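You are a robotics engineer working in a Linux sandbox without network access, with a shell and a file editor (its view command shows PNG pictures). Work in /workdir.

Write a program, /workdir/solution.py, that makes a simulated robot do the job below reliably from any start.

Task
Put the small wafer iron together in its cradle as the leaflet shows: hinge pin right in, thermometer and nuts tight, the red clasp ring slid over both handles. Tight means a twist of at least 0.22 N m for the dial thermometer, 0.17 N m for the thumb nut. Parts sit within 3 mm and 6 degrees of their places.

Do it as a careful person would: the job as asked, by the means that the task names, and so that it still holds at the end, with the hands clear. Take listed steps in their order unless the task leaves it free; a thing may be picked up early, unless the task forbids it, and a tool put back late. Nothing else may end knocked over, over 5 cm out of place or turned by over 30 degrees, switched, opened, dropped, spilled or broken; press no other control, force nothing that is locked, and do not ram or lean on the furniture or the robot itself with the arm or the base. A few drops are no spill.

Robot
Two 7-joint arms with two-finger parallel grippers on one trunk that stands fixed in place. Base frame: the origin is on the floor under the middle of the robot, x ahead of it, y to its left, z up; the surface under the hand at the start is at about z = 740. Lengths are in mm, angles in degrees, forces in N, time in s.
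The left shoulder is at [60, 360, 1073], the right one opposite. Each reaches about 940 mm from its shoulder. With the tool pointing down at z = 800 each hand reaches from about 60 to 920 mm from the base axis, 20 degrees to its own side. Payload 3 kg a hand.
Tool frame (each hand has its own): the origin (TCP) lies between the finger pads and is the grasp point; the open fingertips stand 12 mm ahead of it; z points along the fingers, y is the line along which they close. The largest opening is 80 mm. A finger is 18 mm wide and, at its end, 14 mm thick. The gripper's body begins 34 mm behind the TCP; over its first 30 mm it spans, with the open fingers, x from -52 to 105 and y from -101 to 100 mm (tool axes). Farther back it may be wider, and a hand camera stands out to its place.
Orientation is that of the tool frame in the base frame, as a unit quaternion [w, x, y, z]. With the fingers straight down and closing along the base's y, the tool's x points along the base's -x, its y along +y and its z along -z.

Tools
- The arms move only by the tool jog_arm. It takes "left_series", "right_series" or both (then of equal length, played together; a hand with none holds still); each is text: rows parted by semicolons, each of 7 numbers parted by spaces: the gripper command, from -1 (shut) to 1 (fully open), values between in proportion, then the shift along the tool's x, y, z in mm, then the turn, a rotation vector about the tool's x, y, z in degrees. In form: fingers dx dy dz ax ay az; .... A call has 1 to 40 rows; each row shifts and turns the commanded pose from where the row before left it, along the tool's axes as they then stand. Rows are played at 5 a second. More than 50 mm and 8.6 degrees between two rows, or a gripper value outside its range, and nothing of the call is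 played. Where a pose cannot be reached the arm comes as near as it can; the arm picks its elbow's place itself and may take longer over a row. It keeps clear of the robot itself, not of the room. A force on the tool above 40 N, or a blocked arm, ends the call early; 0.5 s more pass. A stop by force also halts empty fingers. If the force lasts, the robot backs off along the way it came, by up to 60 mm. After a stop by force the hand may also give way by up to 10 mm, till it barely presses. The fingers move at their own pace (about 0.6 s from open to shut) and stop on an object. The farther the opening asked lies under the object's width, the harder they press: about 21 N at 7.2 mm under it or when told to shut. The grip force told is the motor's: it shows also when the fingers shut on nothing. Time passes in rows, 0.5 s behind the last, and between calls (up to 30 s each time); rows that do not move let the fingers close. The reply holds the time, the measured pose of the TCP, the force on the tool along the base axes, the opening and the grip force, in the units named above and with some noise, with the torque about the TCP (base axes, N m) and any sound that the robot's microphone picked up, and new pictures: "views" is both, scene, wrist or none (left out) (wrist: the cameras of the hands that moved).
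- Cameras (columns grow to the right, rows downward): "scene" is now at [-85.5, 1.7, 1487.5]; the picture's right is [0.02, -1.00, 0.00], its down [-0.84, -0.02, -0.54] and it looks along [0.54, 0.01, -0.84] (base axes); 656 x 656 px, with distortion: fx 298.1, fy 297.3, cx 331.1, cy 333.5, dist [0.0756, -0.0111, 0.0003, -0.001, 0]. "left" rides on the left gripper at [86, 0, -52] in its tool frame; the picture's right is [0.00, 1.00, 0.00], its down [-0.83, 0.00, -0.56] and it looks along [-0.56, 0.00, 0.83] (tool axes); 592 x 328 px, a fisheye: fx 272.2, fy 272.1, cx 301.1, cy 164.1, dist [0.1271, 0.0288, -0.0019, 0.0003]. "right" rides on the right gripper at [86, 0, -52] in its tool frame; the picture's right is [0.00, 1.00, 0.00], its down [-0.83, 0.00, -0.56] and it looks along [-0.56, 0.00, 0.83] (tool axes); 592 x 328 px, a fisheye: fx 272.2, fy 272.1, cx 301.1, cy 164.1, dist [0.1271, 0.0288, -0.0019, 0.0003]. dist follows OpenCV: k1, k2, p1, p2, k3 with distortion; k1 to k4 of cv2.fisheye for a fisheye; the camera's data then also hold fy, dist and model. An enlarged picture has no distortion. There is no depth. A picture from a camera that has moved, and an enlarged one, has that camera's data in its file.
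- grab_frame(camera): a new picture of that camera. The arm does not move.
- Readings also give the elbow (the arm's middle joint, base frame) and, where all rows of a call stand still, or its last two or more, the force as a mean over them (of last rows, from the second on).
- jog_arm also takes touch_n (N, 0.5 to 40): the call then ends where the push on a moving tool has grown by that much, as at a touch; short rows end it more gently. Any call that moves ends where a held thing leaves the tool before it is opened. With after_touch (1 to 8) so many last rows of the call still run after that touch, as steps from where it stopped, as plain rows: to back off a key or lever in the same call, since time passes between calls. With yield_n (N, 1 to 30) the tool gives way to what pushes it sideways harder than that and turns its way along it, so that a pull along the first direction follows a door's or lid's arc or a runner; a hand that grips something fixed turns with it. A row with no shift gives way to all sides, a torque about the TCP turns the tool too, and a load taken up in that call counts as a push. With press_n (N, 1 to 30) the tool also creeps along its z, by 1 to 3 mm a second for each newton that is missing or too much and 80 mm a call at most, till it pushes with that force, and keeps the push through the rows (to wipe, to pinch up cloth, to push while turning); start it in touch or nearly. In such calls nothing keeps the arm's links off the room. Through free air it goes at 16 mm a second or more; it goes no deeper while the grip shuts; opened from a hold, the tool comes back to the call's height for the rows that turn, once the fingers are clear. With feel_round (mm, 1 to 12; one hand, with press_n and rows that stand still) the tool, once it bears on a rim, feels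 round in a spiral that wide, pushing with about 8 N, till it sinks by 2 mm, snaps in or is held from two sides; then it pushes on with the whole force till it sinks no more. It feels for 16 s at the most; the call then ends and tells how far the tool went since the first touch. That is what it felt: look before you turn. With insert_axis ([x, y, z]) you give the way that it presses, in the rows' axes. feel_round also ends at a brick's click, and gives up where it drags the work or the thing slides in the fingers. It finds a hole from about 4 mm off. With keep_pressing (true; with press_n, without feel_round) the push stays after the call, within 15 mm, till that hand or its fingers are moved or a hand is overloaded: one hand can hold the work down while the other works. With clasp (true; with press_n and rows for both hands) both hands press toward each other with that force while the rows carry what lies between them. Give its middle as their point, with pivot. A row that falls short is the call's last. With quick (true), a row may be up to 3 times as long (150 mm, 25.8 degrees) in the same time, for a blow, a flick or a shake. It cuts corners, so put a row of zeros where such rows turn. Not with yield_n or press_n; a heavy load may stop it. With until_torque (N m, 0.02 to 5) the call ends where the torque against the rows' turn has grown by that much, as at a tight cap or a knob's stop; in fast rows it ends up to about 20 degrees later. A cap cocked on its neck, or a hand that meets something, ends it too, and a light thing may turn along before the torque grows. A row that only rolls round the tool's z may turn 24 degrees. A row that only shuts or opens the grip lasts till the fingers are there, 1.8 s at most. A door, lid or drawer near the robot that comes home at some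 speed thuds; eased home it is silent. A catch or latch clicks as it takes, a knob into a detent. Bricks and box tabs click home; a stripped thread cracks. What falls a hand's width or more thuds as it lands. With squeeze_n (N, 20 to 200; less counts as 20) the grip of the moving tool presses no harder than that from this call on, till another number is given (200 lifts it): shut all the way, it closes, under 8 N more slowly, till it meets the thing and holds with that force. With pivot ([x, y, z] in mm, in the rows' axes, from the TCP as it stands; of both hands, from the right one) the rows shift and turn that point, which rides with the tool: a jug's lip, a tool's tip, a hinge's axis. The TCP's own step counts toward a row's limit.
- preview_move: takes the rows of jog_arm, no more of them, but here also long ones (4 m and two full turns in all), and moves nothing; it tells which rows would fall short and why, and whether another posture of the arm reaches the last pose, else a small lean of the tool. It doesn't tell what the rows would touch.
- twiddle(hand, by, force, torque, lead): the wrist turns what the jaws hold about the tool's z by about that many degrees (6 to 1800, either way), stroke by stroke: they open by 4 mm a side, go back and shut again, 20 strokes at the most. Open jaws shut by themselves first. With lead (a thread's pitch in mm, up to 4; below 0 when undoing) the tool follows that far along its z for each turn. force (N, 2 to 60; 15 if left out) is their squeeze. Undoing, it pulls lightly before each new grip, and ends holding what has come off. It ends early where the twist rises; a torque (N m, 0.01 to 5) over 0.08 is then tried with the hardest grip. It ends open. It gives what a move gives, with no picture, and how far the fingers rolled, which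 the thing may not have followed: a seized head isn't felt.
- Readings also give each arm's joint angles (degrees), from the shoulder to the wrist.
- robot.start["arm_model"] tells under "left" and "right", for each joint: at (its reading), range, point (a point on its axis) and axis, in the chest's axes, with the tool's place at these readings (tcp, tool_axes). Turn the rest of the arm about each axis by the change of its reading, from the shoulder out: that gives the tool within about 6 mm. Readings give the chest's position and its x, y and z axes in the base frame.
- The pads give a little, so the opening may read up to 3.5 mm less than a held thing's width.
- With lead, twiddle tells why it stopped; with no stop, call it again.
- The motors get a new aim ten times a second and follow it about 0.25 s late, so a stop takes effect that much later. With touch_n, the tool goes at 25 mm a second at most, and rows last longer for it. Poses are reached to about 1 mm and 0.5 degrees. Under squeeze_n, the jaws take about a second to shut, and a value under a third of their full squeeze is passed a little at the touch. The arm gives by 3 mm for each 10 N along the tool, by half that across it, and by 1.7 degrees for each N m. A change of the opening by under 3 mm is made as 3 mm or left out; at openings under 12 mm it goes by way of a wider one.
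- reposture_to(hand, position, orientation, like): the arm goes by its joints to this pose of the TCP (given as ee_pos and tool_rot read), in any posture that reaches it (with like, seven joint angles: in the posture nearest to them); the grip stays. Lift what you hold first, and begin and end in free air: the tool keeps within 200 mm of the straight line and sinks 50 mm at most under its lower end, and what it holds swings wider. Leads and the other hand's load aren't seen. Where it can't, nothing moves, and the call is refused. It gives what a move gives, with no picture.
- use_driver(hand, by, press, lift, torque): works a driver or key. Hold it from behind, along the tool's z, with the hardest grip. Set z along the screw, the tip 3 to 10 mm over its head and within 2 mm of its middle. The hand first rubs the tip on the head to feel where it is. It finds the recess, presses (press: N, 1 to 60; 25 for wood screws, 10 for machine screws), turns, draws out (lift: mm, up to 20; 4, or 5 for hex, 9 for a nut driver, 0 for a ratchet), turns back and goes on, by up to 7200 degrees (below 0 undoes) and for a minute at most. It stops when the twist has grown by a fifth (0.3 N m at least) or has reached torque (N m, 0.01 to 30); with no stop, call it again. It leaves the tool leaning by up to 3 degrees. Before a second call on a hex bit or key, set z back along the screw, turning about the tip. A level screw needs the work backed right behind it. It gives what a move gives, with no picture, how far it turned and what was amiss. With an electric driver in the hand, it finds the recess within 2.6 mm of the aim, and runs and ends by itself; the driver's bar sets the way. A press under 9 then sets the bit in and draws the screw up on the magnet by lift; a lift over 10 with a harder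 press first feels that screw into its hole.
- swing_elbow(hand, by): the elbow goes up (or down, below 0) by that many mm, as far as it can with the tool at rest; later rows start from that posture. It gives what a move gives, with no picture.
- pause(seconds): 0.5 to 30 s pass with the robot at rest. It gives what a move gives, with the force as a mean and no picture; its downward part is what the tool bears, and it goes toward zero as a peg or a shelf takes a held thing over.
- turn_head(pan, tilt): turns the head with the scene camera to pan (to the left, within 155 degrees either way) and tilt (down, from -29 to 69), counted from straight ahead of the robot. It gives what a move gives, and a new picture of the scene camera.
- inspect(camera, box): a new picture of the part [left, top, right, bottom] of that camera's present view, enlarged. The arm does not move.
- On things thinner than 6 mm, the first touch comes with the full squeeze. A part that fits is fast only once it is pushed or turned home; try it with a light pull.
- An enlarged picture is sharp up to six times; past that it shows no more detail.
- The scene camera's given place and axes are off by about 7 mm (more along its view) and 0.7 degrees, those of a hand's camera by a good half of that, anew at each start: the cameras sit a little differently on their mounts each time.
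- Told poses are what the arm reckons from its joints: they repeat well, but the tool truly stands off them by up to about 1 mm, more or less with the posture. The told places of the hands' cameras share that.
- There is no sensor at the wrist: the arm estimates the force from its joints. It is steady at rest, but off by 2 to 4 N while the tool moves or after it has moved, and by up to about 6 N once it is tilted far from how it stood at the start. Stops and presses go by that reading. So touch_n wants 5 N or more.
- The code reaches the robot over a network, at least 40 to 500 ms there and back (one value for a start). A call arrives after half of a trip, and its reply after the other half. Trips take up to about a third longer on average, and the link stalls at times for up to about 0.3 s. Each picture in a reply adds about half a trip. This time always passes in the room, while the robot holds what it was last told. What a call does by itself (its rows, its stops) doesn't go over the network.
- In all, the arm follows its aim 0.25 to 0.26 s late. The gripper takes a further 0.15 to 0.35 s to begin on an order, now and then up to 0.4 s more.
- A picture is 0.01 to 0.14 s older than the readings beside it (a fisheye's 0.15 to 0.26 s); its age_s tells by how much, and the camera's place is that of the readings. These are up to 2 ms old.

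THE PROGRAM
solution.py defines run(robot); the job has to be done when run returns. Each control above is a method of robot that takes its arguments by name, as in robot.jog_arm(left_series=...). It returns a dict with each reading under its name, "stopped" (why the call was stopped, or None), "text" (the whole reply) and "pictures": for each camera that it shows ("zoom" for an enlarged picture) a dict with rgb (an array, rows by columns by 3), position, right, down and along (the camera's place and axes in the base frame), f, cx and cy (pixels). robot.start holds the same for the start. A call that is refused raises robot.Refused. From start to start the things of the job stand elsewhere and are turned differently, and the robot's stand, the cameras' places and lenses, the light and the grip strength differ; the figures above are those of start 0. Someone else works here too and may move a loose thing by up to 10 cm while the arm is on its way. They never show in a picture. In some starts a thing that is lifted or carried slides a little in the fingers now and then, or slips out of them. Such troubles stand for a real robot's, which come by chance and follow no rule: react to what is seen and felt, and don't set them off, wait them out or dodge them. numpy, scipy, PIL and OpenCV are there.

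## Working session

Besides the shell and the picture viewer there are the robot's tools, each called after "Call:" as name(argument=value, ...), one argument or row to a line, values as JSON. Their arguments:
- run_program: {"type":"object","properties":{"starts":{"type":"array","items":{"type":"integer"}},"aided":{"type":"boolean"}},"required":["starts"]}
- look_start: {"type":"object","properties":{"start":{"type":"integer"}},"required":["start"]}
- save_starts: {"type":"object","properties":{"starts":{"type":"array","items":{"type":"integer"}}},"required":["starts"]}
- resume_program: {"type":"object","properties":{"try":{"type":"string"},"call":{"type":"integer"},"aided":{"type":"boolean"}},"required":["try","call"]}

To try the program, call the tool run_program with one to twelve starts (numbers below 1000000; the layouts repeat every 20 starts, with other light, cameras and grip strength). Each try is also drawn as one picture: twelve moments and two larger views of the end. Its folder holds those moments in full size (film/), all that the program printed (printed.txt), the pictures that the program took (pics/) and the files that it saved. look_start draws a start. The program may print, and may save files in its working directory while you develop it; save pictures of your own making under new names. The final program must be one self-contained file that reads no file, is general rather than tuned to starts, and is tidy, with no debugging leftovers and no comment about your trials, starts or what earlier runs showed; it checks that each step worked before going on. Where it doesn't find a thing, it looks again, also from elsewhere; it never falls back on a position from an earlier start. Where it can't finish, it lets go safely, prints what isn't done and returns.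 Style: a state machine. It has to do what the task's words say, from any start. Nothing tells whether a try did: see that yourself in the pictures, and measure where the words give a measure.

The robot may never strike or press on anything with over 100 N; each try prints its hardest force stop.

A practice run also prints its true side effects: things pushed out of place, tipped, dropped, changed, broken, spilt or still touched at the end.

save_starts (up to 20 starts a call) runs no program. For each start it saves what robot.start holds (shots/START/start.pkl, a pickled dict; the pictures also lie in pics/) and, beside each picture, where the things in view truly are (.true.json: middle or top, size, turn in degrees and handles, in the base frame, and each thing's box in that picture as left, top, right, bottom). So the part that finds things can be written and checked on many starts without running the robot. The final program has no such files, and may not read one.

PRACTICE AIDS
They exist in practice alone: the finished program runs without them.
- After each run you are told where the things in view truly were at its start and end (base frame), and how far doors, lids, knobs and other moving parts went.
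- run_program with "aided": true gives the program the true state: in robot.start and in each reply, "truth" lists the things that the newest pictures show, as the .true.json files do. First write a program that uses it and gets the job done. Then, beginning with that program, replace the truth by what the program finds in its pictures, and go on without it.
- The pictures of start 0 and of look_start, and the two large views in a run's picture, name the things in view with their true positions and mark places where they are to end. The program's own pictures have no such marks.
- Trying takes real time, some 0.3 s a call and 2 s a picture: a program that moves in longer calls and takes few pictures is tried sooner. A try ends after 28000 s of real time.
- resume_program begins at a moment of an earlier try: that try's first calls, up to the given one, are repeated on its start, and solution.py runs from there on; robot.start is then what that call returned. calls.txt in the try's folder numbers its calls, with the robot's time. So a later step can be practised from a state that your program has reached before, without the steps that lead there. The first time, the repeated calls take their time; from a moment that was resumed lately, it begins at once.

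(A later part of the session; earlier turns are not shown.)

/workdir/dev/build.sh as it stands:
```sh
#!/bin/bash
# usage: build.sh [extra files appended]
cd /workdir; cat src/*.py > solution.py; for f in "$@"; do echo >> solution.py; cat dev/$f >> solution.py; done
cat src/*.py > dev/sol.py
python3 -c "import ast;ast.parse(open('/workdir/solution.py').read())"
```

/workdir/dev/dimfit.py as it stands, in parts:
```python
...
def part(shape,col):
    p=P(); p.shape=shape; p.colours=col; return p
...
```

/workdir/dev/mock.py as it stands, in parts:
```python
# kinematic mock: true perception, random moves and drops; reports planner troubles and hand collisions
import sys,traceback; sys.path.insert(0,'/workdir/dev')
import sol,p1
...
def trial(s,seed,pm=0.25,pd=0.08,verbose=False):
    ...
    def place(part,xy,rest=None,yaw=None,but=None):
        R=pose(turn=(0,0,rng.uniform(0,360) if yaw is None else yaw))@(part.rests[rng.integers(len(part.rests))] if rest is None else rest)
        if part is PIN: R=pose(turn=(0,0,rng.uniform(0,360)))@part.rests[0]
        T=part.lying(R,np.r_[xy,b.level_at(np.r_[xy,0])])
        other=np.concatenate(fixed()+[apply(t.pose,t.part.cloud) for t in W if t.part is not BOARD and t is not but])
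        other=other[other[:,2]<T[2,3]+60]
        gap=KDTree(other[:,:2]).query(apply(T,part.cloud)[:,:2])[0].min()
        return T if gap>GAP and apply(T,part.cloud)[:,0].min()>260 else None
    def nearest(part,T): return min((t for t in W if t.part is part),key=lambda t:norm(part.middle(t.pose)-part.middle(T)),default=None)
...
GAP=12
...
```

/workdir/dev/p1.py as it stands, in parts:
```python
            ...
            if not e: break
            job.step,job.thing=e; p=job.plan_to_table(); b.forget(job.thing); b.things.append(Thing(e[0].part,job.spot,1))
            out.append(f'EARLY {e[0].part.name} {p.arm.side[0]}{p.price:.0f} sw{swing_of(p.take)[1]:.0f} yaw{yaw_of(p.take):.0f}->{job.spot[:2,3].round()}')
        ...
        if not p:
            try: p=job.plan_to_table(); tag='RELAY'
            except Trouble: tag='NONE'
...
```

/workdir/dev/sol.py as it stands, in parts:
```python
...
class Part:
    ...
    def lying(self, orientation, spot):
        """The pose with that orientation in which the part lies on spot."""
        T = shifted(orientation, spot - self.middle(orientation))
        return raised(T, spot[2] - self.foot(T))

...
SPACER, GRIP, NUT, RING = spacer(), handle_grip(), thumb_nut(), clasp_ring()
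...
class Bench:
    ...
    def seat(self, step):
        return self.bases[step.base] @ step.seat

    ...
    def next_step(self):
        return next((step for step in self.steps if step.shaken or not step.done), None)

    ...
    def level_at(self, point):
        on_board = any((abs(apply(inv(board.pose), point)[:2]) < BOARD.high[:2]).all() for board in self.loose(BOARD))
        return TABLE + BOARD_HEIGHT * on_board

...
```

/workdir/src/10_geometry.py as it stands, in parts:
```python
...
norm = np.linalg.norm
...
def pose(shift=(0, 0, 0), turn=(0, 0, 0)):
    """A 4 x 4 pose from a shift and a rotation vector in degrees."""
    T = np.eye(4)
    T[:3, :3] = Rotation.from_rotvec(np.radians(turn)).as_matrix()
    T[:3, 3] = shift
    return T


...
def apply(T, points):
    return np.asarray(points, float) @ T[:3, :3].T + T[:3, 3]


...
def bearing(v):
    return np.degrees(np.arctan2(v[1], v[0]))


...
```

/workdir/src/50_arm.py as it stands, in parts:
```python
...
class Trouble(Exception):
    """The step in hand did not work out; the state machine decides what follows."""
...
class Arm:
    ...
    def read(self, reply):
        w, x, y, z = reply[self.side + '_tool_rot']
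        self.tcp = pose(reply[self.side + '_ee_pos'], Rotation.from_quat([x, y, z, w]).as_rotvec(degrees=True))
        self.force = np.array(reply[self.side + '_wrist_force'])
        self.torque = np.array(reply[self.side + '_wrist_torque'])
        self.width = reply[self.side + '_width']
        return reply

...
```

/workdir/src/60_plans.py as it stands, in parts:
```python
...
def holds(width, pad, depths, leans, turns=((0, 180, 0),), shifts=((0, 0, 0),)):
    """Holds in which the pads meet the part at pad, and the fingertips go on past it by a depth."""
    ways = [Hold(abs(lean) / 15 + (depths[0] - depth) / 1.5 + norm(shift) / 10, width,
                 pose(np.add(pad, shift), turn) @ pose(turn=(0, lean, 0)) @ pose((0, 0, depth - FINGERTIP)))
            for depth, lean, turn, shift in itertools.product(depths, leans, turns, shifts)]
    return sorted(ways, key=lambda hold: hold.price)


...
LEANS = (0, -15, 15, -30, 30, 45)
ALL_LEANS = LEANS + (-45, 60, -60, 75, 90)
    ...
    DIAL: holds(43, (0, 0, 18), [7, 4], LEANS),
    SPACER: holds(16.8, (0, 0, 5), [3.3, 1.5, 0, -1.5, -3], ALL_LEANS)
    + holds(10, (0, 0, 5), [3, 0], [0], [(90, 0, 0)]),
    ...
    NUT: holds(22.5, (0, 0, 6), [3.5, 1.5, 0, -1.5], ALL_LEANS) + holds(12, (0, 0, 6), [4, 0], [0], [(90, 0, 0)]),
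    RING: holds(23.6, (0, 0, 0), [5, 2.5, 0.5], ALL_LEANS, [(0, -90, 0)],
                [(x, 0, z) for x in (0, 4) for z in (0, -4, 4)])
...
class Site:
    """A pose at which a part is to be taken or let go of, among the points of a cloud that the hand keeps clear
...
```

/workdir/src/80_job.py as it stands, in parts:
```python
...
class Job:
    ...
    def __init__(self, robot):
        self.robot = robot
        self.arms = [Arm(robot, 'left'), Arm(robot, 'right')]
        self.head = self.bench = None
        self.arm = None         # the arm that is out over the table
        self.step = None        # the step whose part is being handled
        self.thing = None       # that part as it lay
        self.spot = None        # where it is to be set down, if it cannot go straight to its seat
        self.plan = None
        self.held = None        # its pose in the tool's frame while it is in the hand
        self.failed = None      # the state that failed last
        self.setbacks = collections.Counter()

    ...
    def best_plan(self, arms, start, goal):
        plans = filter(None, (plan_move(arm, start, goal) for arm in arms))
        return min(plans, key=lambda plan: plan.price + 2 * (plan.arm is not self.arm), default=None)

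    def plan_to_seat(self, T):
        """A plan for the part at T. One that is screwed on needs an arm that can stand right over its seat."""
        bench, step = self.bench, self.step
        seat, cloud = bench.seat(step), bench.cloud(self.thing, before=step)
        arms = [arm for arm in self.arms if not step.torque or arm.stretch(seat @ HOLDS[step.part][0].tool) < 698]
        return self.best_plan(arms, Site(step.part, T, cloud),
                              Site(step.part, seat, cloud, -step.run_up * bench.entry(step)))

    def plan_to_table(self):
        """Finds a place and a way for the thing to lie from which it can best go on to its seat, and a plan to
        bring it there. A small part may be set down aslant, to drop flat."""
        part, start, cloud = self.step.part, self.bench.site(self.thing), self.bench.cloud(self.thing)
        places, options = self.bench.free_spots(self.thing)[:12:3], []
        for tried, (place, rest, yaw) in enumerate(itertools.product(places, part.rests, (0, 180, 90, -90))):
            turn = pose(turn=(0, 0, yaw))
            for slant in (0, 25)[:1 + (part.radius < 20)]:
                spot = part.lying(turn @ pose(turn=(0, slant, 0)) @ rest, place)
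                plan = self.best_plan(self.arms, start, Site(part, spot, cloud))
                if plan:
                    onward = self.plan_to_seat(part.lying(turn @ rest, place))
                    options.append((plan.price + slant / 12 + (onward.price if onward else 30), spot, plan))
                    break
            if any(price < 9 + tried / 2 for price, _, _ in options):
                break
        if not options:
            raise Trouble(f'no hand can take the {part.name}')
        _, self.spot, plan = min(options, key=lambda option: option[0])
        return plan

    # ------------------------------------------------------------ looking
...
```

```bash
cd /workdir && python3 - <<'EOF'
def sub(path, old, new, count=1):
    s=open(path).read(); assert s.count(old)>=1, (path, old); s=s.replace(old,new,count); open(path,'w').write(s)
p='src/80_job.py'
sub(p,'''            turn = pose(turn=(0, 0, yaw))
            for slant in (0, 25)[:1 + (part.radius < 20)]:
''','''            turn, (length, _, height) = pose(turn=(0, 0, yaw)), np.ptp(apply(rest, part.cloud), axis=0)
            for slant in (0, 0.42 * bearing((height, length)))[:1 + (part.radius < 20)]:
''')
EOF
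dev/build.sh; cd dev; export OMP_NUM_THREADS=1; (timeout 575 python3 mock.py 1 2 4 6 10 0 1 3 5 7 8 9 > /tmp/a.txt 2>&1 &  timeout 575 python3 mock.py 1 11 12 15 13 14 16 17 18 19 > /tmp/b.txt 2>&1; wait); cat /tmp/a.txt /tmp/b.txt | sed -E 's/ +/ /g; s/array//g'
```

```text
2 1 FAIL 31s drop upper plate [439. 173.] [0. 0. 1.]; !! search the upper plate is lost; move thumb nut [ 439. -195.]; move thumb nut [ 540. -547.]; drop thumb nut [ 430. -201.] [0. 0. 1.]; move thumb nut [ 491. -494.]; drop clasp ring [ 540. -308.] [0. 1. 0.]; relay clasp ring 0 26.6 (([392., -24.]), ([0., 1., 0.])); relay clasp ring 0 26.6 (([392., 6.]), ([0., 1., 0.]))
4 1 FAIL 37s move upper plate [373. 216.]; drop hinge pin [362. 178.] [-1. 0. 0.]; move spacer [ 538. -256.]; drop spacer [ 535. -255.] [0. 0. 1.]; move handle grip [381. 52.]; drop clasp ring [ 474. -195.] [0. 1. 0.]; relay clasp ring 3 13.3 (([382., 16.]), ([0., 1., 0.])); relay clasp ring 0 13.3 (([382., 16.]), ([0., 1., 0.]))
6 1 OK 20s move hinge pin [ 545. -125.]; move heat cover [710. 369.]; move heat cover [736. 338.]; relay thermometer 1 43 (([582., 16.]), ([0., 0., 1.])); drop spacer [ 667. -188.] [-1. 0. 0.]; relay spacer 0 10 (([617., 16.]), ([-1., 0., 0.])); drop thumb nut [ 660. -157.] [0. 0. 1.]
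10 1 OK 18s move upper plate [477. 211.]; move thumb nut [ 514. -407.]; move thumb nut [ 443. -399.]; relay clasp ring 8 23.6 (([492., -4.]), ([-1. , 0. , -0.2]))
0 1 OK 12s drop upper plate [387. 146.] [0. 0. 1.]; move heat cover [652. 369.]
1 1 OK 25s relay spacer 1 16.8 (([392., -44.]), ([0., 0., 1.])); drop spacer [ 508. -125.] [0. 0. 1.]; move spacer [ 453. -149.]; move spacer [391. -83.]; move handle grip [ 529. -359.]
3 1 OK 17s move upper plate [357. 110.]; drop heat cover [421. 139.] [0. 0. 1.]; move heat cover [343. 183.]; move heat cover [383. 226.]; drop heat cover [423. 146.] [0. 0. 1.]; drop thumb nut [ 464. -271.] [-1. 0. 0.]
5 1 OK 13s move handle grip [497. -29.]; move heat cover [747. 283.]; move heat cover [679. 346.]
7 1 OK 19s move upper plate [543. 328.]; relay thermometer 2 43 (([622., -64.]), ([0., 0., 1.])); move spacer [ 418. -266.]; move clasp ring [ 534. -436.]
8 1 OK 25s move spacer [404. 83.]; move handle grip [ 501. -109.]; move handle grip [ 548. -148.]; relay handle grip 1 30 (([422., 486.]), ([0., 0., 1.]))
9 1 OK 23s move spacer [ 599. -136.]; move heat cover [595. 399.]; drop handle grip [ 728. -202.] [0. 0. 1.]; move handle grip [ 751. -261.]; drop thumb nut [559. -1.] [-1. 0. 0.]
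11 1 OK 52s relay spacer 3 16.8 (([582., 16.]), ([0., 0., 1.])); drop spacer [703. -49.] [0. 0. 1.]; relay spacer 2 16.8 (([582., 16.]), ([0., 0., 1.])); drop spacer [710. -44.] [0. 0. 1.]; move spacer [749. -13.]; relay spacer 5 16.8 (([622., 76.]), ([0., 0., 1.])); drop upper plate [510. -19.] [0. 0. 1.]; move hinge pin [ 528. -361.]; drop hinge pin [608. -95.] [-1. 0. 0.]; drop hinge pin [660. 120.] [-1. 0. 0.]; move thermometer [ 721. -472.]; relay clasp ring 8 23.6 (([542., -14.]), ([-1. , 0. , -0.2])); drop clasp ring [ 476. -346.] [0. 0. 1.]; relay clasp ring 10 23.6 (([542., 16.]), ([0., 0., 1.])); relay clasp ring 7 23.6 (([542., 16.]), ([-1. , 0. , -0.2]))
12 1 FAIL 10s relay spacer 5 16.8 (([382., -14.]), ([0., 0., 1.])); move hinge pin [ 400. -276.]; drop hinge pin [549. 120.] [-1. 0. 0.]; !! measure no hand can take the hinge pin
15 1 FAIL 11s drop spacer [ 706. -124.] [-1. 0. 0.]; !! measure no hand can take the spacer
13 1 OK 21s move heat cover [741. 519.]; move heat cover [686. 562.]; move heat cover [620. 490.]; relay thermometer 0 43 (([572., -14.]), ([0., 0., 1.])); drop spacer [ 481. -363.] [0. 0. 1.]; drop clasp ring [ 625. -314.] [0. 0. 1.]; relay clasp ring 9 23.6 (([532., 16.]), ([-1. , 0. , -0.2]))
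14 1 OK 19s drop upper plate [416. 79.] [0. 0. 1.]; move heat cover [701. 180.]; move spacer [ 572. -210.]; drop handle grip [ 459. -150.] [0. 0. 1.]; move thumb nut [ 460. -414.]
16 1 FAIL 29s move upper plate [434. 195.]; move heat cover [646. 318.]; move heat cover [611. 273.]; drop heat cover [429. 80.] [0. 0. 1.]; !! search the heat cover is lost; drop clasp ring [ 492. -346.] [0. 1. 0.]; relay clasp ring 0 13.3 (([492., 6.]), ([0., 1., 0.])); relay clasp ring 0 13.3 (([492., -54.]), ([0., 1., 0.])); relay clasp ring 0 13.3 (([492., 36.]), ([0., 1., 0.])); relay clasp ring 0 13.3 (([492., -24.]), ([0., 1., 0.]))
17 1 OK 30s move heat cover [781. 366.]; move spacer [405. -52.]; drop thumb nut [ 505. -140.] [-1. 0. 0.]; drop thumb nut [ 543. -165.] [-1. 0. 0.]; move thumb nut [519. -83.]; relay thumb nut 1 12 (([466., -14.]), ([-1., 0., 0.])); relay thumb nut 5 22.5 (([469., -14.]), ([-0.4, 0. , 0.9])); relay thumb nut 2 12 (([466., -14.]), ([-1., 0., 0.]))
18 1 OK 25s relay spacer 1 16.8 (([522., -14.]), ([0., 0., 1.])); drop hinge pin [485. -24.] [-1. 0. 0.]; move clasp ring [ 349. -371.]; move clasp ring [ 439. -370.]; move clasp ring [ 382. -369.]
19 1 FAIL 8s move spacer [ 580. -331.]; move upper plate [441. 49.]; move hinge pin [ 350. -231.]; !! measure no hand can take the hinge pin
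```

```bash
cd /workdir && for t in runs/0[0-2][0-9]_*; do [ -f $t/log.txt ] && awk -v t=$(basename $t) '/^== /{s=$0} /left the tool/ && /^  #/{print t, s, $1,$2,$3,$4,$5,$6,$7,$8, substr($0,index($0,"stopped"),40)}' $t/log.txt; done | cut -c1-170; grep -h "slipped" runs/02[4-9]*/log.txt | sort | uniq -c
```

```text
010_start35 == insert upper plate (call 40) #41 t=81 jog_arm {} left [480.2 220.4 858.1] stopped in row 6 (left hand): the held t
026_start22 == grasp handle grip (call 274) #280 t=814 r n7 [ 575.5 -353. 779.6] stopped in row 7 (right hand): the held 
026_start23 == grasp thermometer (call 103) #109 t=229 r n7 [ 555.1 -270.3 790.1] stopped in row 7 (right hand): the held 
026_start24 == carry heat cover (call 123) #124 t=240 l n17 [554.4 337.6 859.7] err stopped in row 4 (left hand): the held t
029_start40 == set_down thumb nut (call 278) #279 t=888 r n15 [505.2 -38.5 862.9] err stopped in row 7 (right hand): the held 
029_start48 == carry heat cover (call 113) #114 t=250 l n22 [578.2 482.3 860.9] err stopped in row 5 (left hand): the held t
029_start48 == carry clasp ring (call 316) #317 t=1098 r n20 [ 534.8 -103.9 823.6] stopped in row 18 (right hand): the held
      2 !! trouble the upper plate has slipped in the fingers
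```

```bash
cd /workdir && python3 - <<'EOF'
def sub(path, old, new, count=1):
    s=open(path).read(); assert s.count(old)>=1, (path, old); s=s.replace(old,new,count); open(path,'w').write(s)
def between(path,a,b,new):
    s=open(path).read(); i=s.index(a); j=s.index(b,i) if b else len(s); open(path,'w').write(s[:i]+new+s[j:])
p='src/80_job.py'
between(p,"            turn, (length, _, height)","            if any(price < 9",'''            turn, sides = pose(turn=(0, 0, yaw)), np.ptp(apply(rest, part.cloud), axis=0)
            safe = 0.42 * np.degrees(np.arctan2(sides, sides[2]))
            for slant in [(0, 0, 0), (0, safe[0], 0), (safe[1], 0, 0)][:3 if part.radius < 20 else 1]:
                spot = part.lying(turn @ pose(turn=slant) @ rest, place)
                plan = self.best_plan(self.arms, start, Site(part, spot, cloud))
                if plan:
                    onward = self.plan_to_seat(part.lying(turn @ rest, place))
                    options.append((plan.price + norm(slant) / 12 + (onward.price if onward else 30), spot, plan))
                    break
''')
p='src/60_plans.py'
between(p,"    SPACER: holds(","    RING: holds",'''    SPACER: holds(16.8, (0, 0, 5), [3.3, 1.5, 0, -1.5, -3], ALL_LEANS) + holds(10, (0, 0, 5), [3, 0], [0], [(90, 0, 0)])
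    + holds(16.8, (0, 0, 5), [3.3, 0], [0], shifts=[(5, 0, 0), (-5, 0, 0)]),
    GRIP: holds(30, (0, 0, 7), [5, 3, 1], LEANS, shifts=[(x, 0, 0) for x in (0, -18, 18, -36, 36)]),
    NUT: holds(22.5, (0, 0, 6), [3.5, 1.5, 0, -1.5], ALL_LEANS) + holds(12, (0, 0, 6), [4, 0], [0], [(90, 0, 0)]),
''')
sub(p,"+ norm(shift) / 10, width,","+ norm(shift) / reach, width,") if 0 else None
EOF
dev/build.sh; cd dev; export OMP_NUM_THREADS=1; (timeout 575 python3 mock.py 1 2 4 16 > /tmp/a.txt 2>&1 &  timeout 575 python3 mock.py 0 0 1 10 11 12 > /tmp/b.txt 2>&1; wait); cat /tmp/a.txt /tmp/b.txt | sed -E 's/ +/ /g; s/array//g'; python3 p1.py 0 2 3 9 | sed 's/\[(.*//'
```

```text
2 1 OK 27s drop upper plate [439. 173.] [0. 0. 1.]; !! search the upper plate is lost; move thumb nut [ 439. -195.]; move thumb nut [ 540. -547.]; drop thumb nut [ 430. -201.] [0. 0. 1.]; move thumb nut [ 491. -494.]; drop clasp ring [ 540. -308.] [0. 1. 0.]; relay clasp ring 8 13.3 (([432., 6.]), ([-1. , 0.3, 0. ]))
4 1 OK 40s move upper plate [373. 216.]; drop hinge pin [362. 178.] [-1. 0. 0.]; move spacer [ 538. -256.]; drop spacer [ 535. -255.] [0. 0. 1.]; move handle grip [381. 52.]; drop clasp ring [ 474. -195.] [0. 1. 0.]; relay clasp ring 3 13.3 (([382., 16.]), ([0., 1., 0.])); relay clasp ring 4 13.3 (([382., 16.]), ([-1. , 0.3, 0. ]))
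16 1 OK 27s move upper plate [434. 195.]; move heat cover [646. 318.]; move heat cover [611. 273.]; drop heat cover [429. 80.] [0. 0. 1.]; !! search the heat cover is lost; drop clasp ring [ 492. -346.] [0. 1. 0.]; relay clasp ring 2 13.3 (([492., 6.]), ([-1. , 0.3, 0. ]))
0 0 OK 17s 
1 0 OK 21s relay spacer 1 16.8 (([392., -44.]), ([0., 0., 1.]))
10 0 OK 22s relay clasp ring 8 23.6 (([492., -4.]), ([-1. , 0. , -0.2]))
11 0 OK 33s relay spacer 3 16.8 (([582., 16.]), ([0., 0., 1.])); relay spacer 2 16.8 (([622., 76.]), ([0., 0., 1.])); relay clasp ring 8 23.6 (([542., -14.]), ([-1. , 0. , -0.2]))
12 0 OK 22s relay spacer 3 16.8 (([382., -14.]), ([0., 0., 1.]))
0 plate:r2 pin:l4 cover:l2 therm:r0 space:r2 space:r2 grip:r1 nut:r0 nut:r0 ring:r6 
2 plate:l1 pin:l4 cover:l2 therm:r0 space:r2 space:l10 grip:r1 nut:r0 nut:r0 ring:r5 
3 plate:l1 pin:l4 cover:l2 therm:r0 space:r2 space:r2 grip:r1 nut:r0 nut:r1 ring:r6 
9 EARLY spacer r1 sw0 yaw105->[522.  36.] plate:l1 pin:l4 cover:l2 therm:l5 space:l2 space:l2 grip:r1 nut:l0 nut:r0 ring:r6 
```

```bash
cd /workdir && python3 - <<'EOF'
def sub(path, old, new, count=1):
    s=open(path).read(); assert s.count(old)>=1, (path, old); s=s.replace(old,new,count); open(path,'w').write(s)
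def between(path,a,b,new):
    s=open(path).read(); i=s.index(a); j=s.index(b,i) if b else len(s); open(path,'w').write(s[:i]+new+s[j:])
p='src/80_job.py'
sub(p,'''    def plan_to_table(self):
        """Finds a place and a way for the thing to lie from which it can best go on to its seat, and a plan to
        bring it there. A small part may be set down aslant, to drop flat."""
''','''    def detours(self):
        """Ways to bring the thing to a free place on the table first, each with its price all the way to the seat,
        the pose there and the plan. A small part may be set down aslant, to drop flat."""
''')
sub(p,'''        if not options:
            raise Trouble(f'no hand can take the {part.name}')
        _, self.spot, plan = min(options, key=lambda option: option[0])
        return plan
''','''        return options

    def plan_errand(self):
        """Decides how the thing is taken, and whether it goes straight to its seat."""
        direct = self.plan_to_seat(self.thing.pose) if self.step is self.bench.next_step() else None
        options = [(direct.price - 2, None, direct)] if direct else []
        if direct is None or direct.price > 7:
            options += self.detours()
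        if not options:
            raise Trouble(f'no hand can take the {self.step.part.name}')
        _, self.spot, self.plan = min(options, key=lambda option: option[0])
''')
sub(p,'''        self.spot = None
        self.plan = (self.step is bench.next_step() and self.plan_to_seat(self.thing.pose)) or self.plan_to_table()
''','''        self.plan_errand()
''')
sub('dev/p1.py',"p=job.plan_to_table(); b.forget","job.plan_errand(); p=job.plan; b.forget")
sub('dev/p1.py',"try: p=job.plan_to_table(); tag","try: job.plan_errand(); p=job.plan; tag")
EOF
dev/build.sh; cd dev; export OMP_NUM_THREADS=1; (timeout 575 python3 mock.py 0 2 6 10 11 9 > /tmp/a.txt 2>&1 &  timeout 575 python3 mock.py 2 0 1 2 3 4 5 6 7 8 9 10 11 > /tmp/b.txt 2>&1; wait); cat /tmp/a.txt /tmp/b.txt | sed -E 's/ +/ /g; s/array//g'
```

```text
2 0 OK 21s 
6 0 OK 17s relay thermometer 1 43 (([582., 16.]), ([0., 0., 1.]))
10 0 OK 26s relay clasp ring 8 23.6 (([492., -4.]), ([-1. , 0. , -0.2]))
11 0 OK 32s relay spacer 3 16.8 (([582., 16.]), ([0., 0., 1.])); relay spacer 2 16.8 (([622., 76.]), ([0., 0., 1.])); relay clasp ring 8 23.6 (([542., -14.]), ([-1. , 0. , -0.2]))
9 0 OK 22s relay spacer 1 16.8 (([522., 36.]), ([0., 0., 1.]))
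0 2 FAIL 18s drop upper plate [450. 239.] [0. 0. 1.]; move heat cover [618. 272.]; drop thermometer [ 644. -259.] [0. 0. 1.]; move thermometer [ 613. -316.]; drop handle grip [490. -22.] [0. 0. 1.]; !! measure no hand can take the handle grip
1 2 OK 24s relay spacer 1 16.8 (([392., -44.]), ([0., 0., 1.]))
2 2 OK 37s move heat cover [566. 263.]; drop heat cover [554. 264.] [0. 0. 1.]; !! search the heat cover is lost; move thermometer [ 658. -414.]; drop clasp ring [ 674. -347.] [0. 1. 0.]; move clasp ring [ 742. -391.]; relay clasp ring 6 13.3 (([432., 6.]), ([-1. , 0.3, 0. ]))
3 2 OK 31s drop upper plate [436. -28.] [0. 0. 1.]; drop upper plate [429. 225.] [0. 0. 1.]; !! search the upper plate is lost; move upper plate [413. 297.]; drop hinge pin [505. 208.] [-1. 0. 0.]; move spacer [309. -80.]; move thumb nut [ 457. -212.]; drop clasp ring [ 547. -202.] [0. 1. 0.]; relay clasp ring 7 13.3 (([432., -4.]), ([-1. , 0.3, 0. ]))
4 2 FAIL 5s move hinge pin [439. -61.]; !! measure no hand can take the hinge pin
5 2 OK 22s relay handle grip 1 30 (([492., -4.]), ([0., 0., 1.])); drop handle grip [520. 20.] [0. 0. 1.]; drop hinge pin [601. 196.] [-1. 0. 0.]; drop handle grip [518. 15.] [0. 0. 1.]; drop handle grip [518. 13.] [0. 0. 1.]; move handle grip [457. 41.]; move handle grip [525. 79.]; drop handle grip [530. 81.] [0. 0. 1.]
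6 2 FAIL 4s move hinge pin [463. -76.]; !! measure no hand can take the hinge pin
7 2 FAIL 15s relay thermometer 2 43 (([622., -64.]), ([0., 0., 1.])); drop thumb nut [813. -54.] [-1. 0. 0.]; !! measure no hand can take the thumb nut
8 2 OK 32s relay spacer 1 16.8 (([422., 36.]), ([0., 0., 1.])); relay handle grip 3 30 (([422., 486.]), ([0., 0., 1.])); drop handle grip [ 568. -189.] [0. 0. 1.]; move handle grip [ 522. -202.]; move clasp ring [ 373. -421.]
9 2 OK 36s move spacer [581. -63.]; move spacer [584. -2.]; move spacer [510. -51.]; drop clasp ring [ 567. -306.] [-1. 0. 0.]
10 2 OK 42s move upper plate [530. 219.]; move hinge pin [ 436. -233.]; move spacer [484. -41.]; drop handle grip [ 673. -262.] [0. 0. 1.]; drop thumb nut [ 576. -267.] [-1. 0. 0.]; relay thumb nut 7 22.5 (([529., -4.]), ([-0.4, 0. , 0.9])); relay clasp ring 8 23.6 (([492., -4.]), ([-1. , 0. , -0.2])); drop clasp ring [ 430. -240.] [0. 0. 1.]; relay clasp ring 10 23.6 (([492., 56.]), ([0., 0., 1.])); relay clasp ring 7 23.6 (([492., -4.]), ([-1. , 0. , -0.2]))
11 2 OK 47s relay spacer 3 16.8 (([582., 16.]), ([0., 0., 1.])); relay spacer 2 16.8 (([622., 76.]), ([0., 0., 1.])); drop spacer [ 691. -157.] [-1. 0. 0.]; relay spacer 4 10 (([617., 106.]), ([-1., 0., 0.])); move upper plate [513. -49.]; move upper plate [416. -31.]; move upper plate [526. -23.]; drop upper plate [544. -55.] [0. 0. 1.]; relay clasp ring 8 23.6 (([542., -14.]), ([-1. , 0. , -0.2]))
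```

```bash
cd /workdir && python3 - <<'EOF'
s=open('dev/mock.py').read()
s=s.replace("        return T if gap>GAP and","        if len({b.level_at(q) for q in apply(T,part.cloud)[::7]})>1: return None\n        return T if gap>GAP and")
open('dev/mock.py','w').write(s)
EOF
cp dev/sol.py /tmp/sol_mock.py; mkdir -p /tmp/mk && cp dev/*.py /tmp/mk/ && sed -i 's#/workdir/dev#/tmp/mk#' /tmp/mk/*.py
cd /tmp/mk; (OMP_NUM_THREADS=1 nohup nice -n 19 bash -c 'for seed in 3 4 5 6; do python3 mock.py $seed $(seq 0 19); done' > /tmp/mock_out.txt 2>&1 &) ; cd /workdir; dev/build.sh log.py
```

```text
(no output)
```

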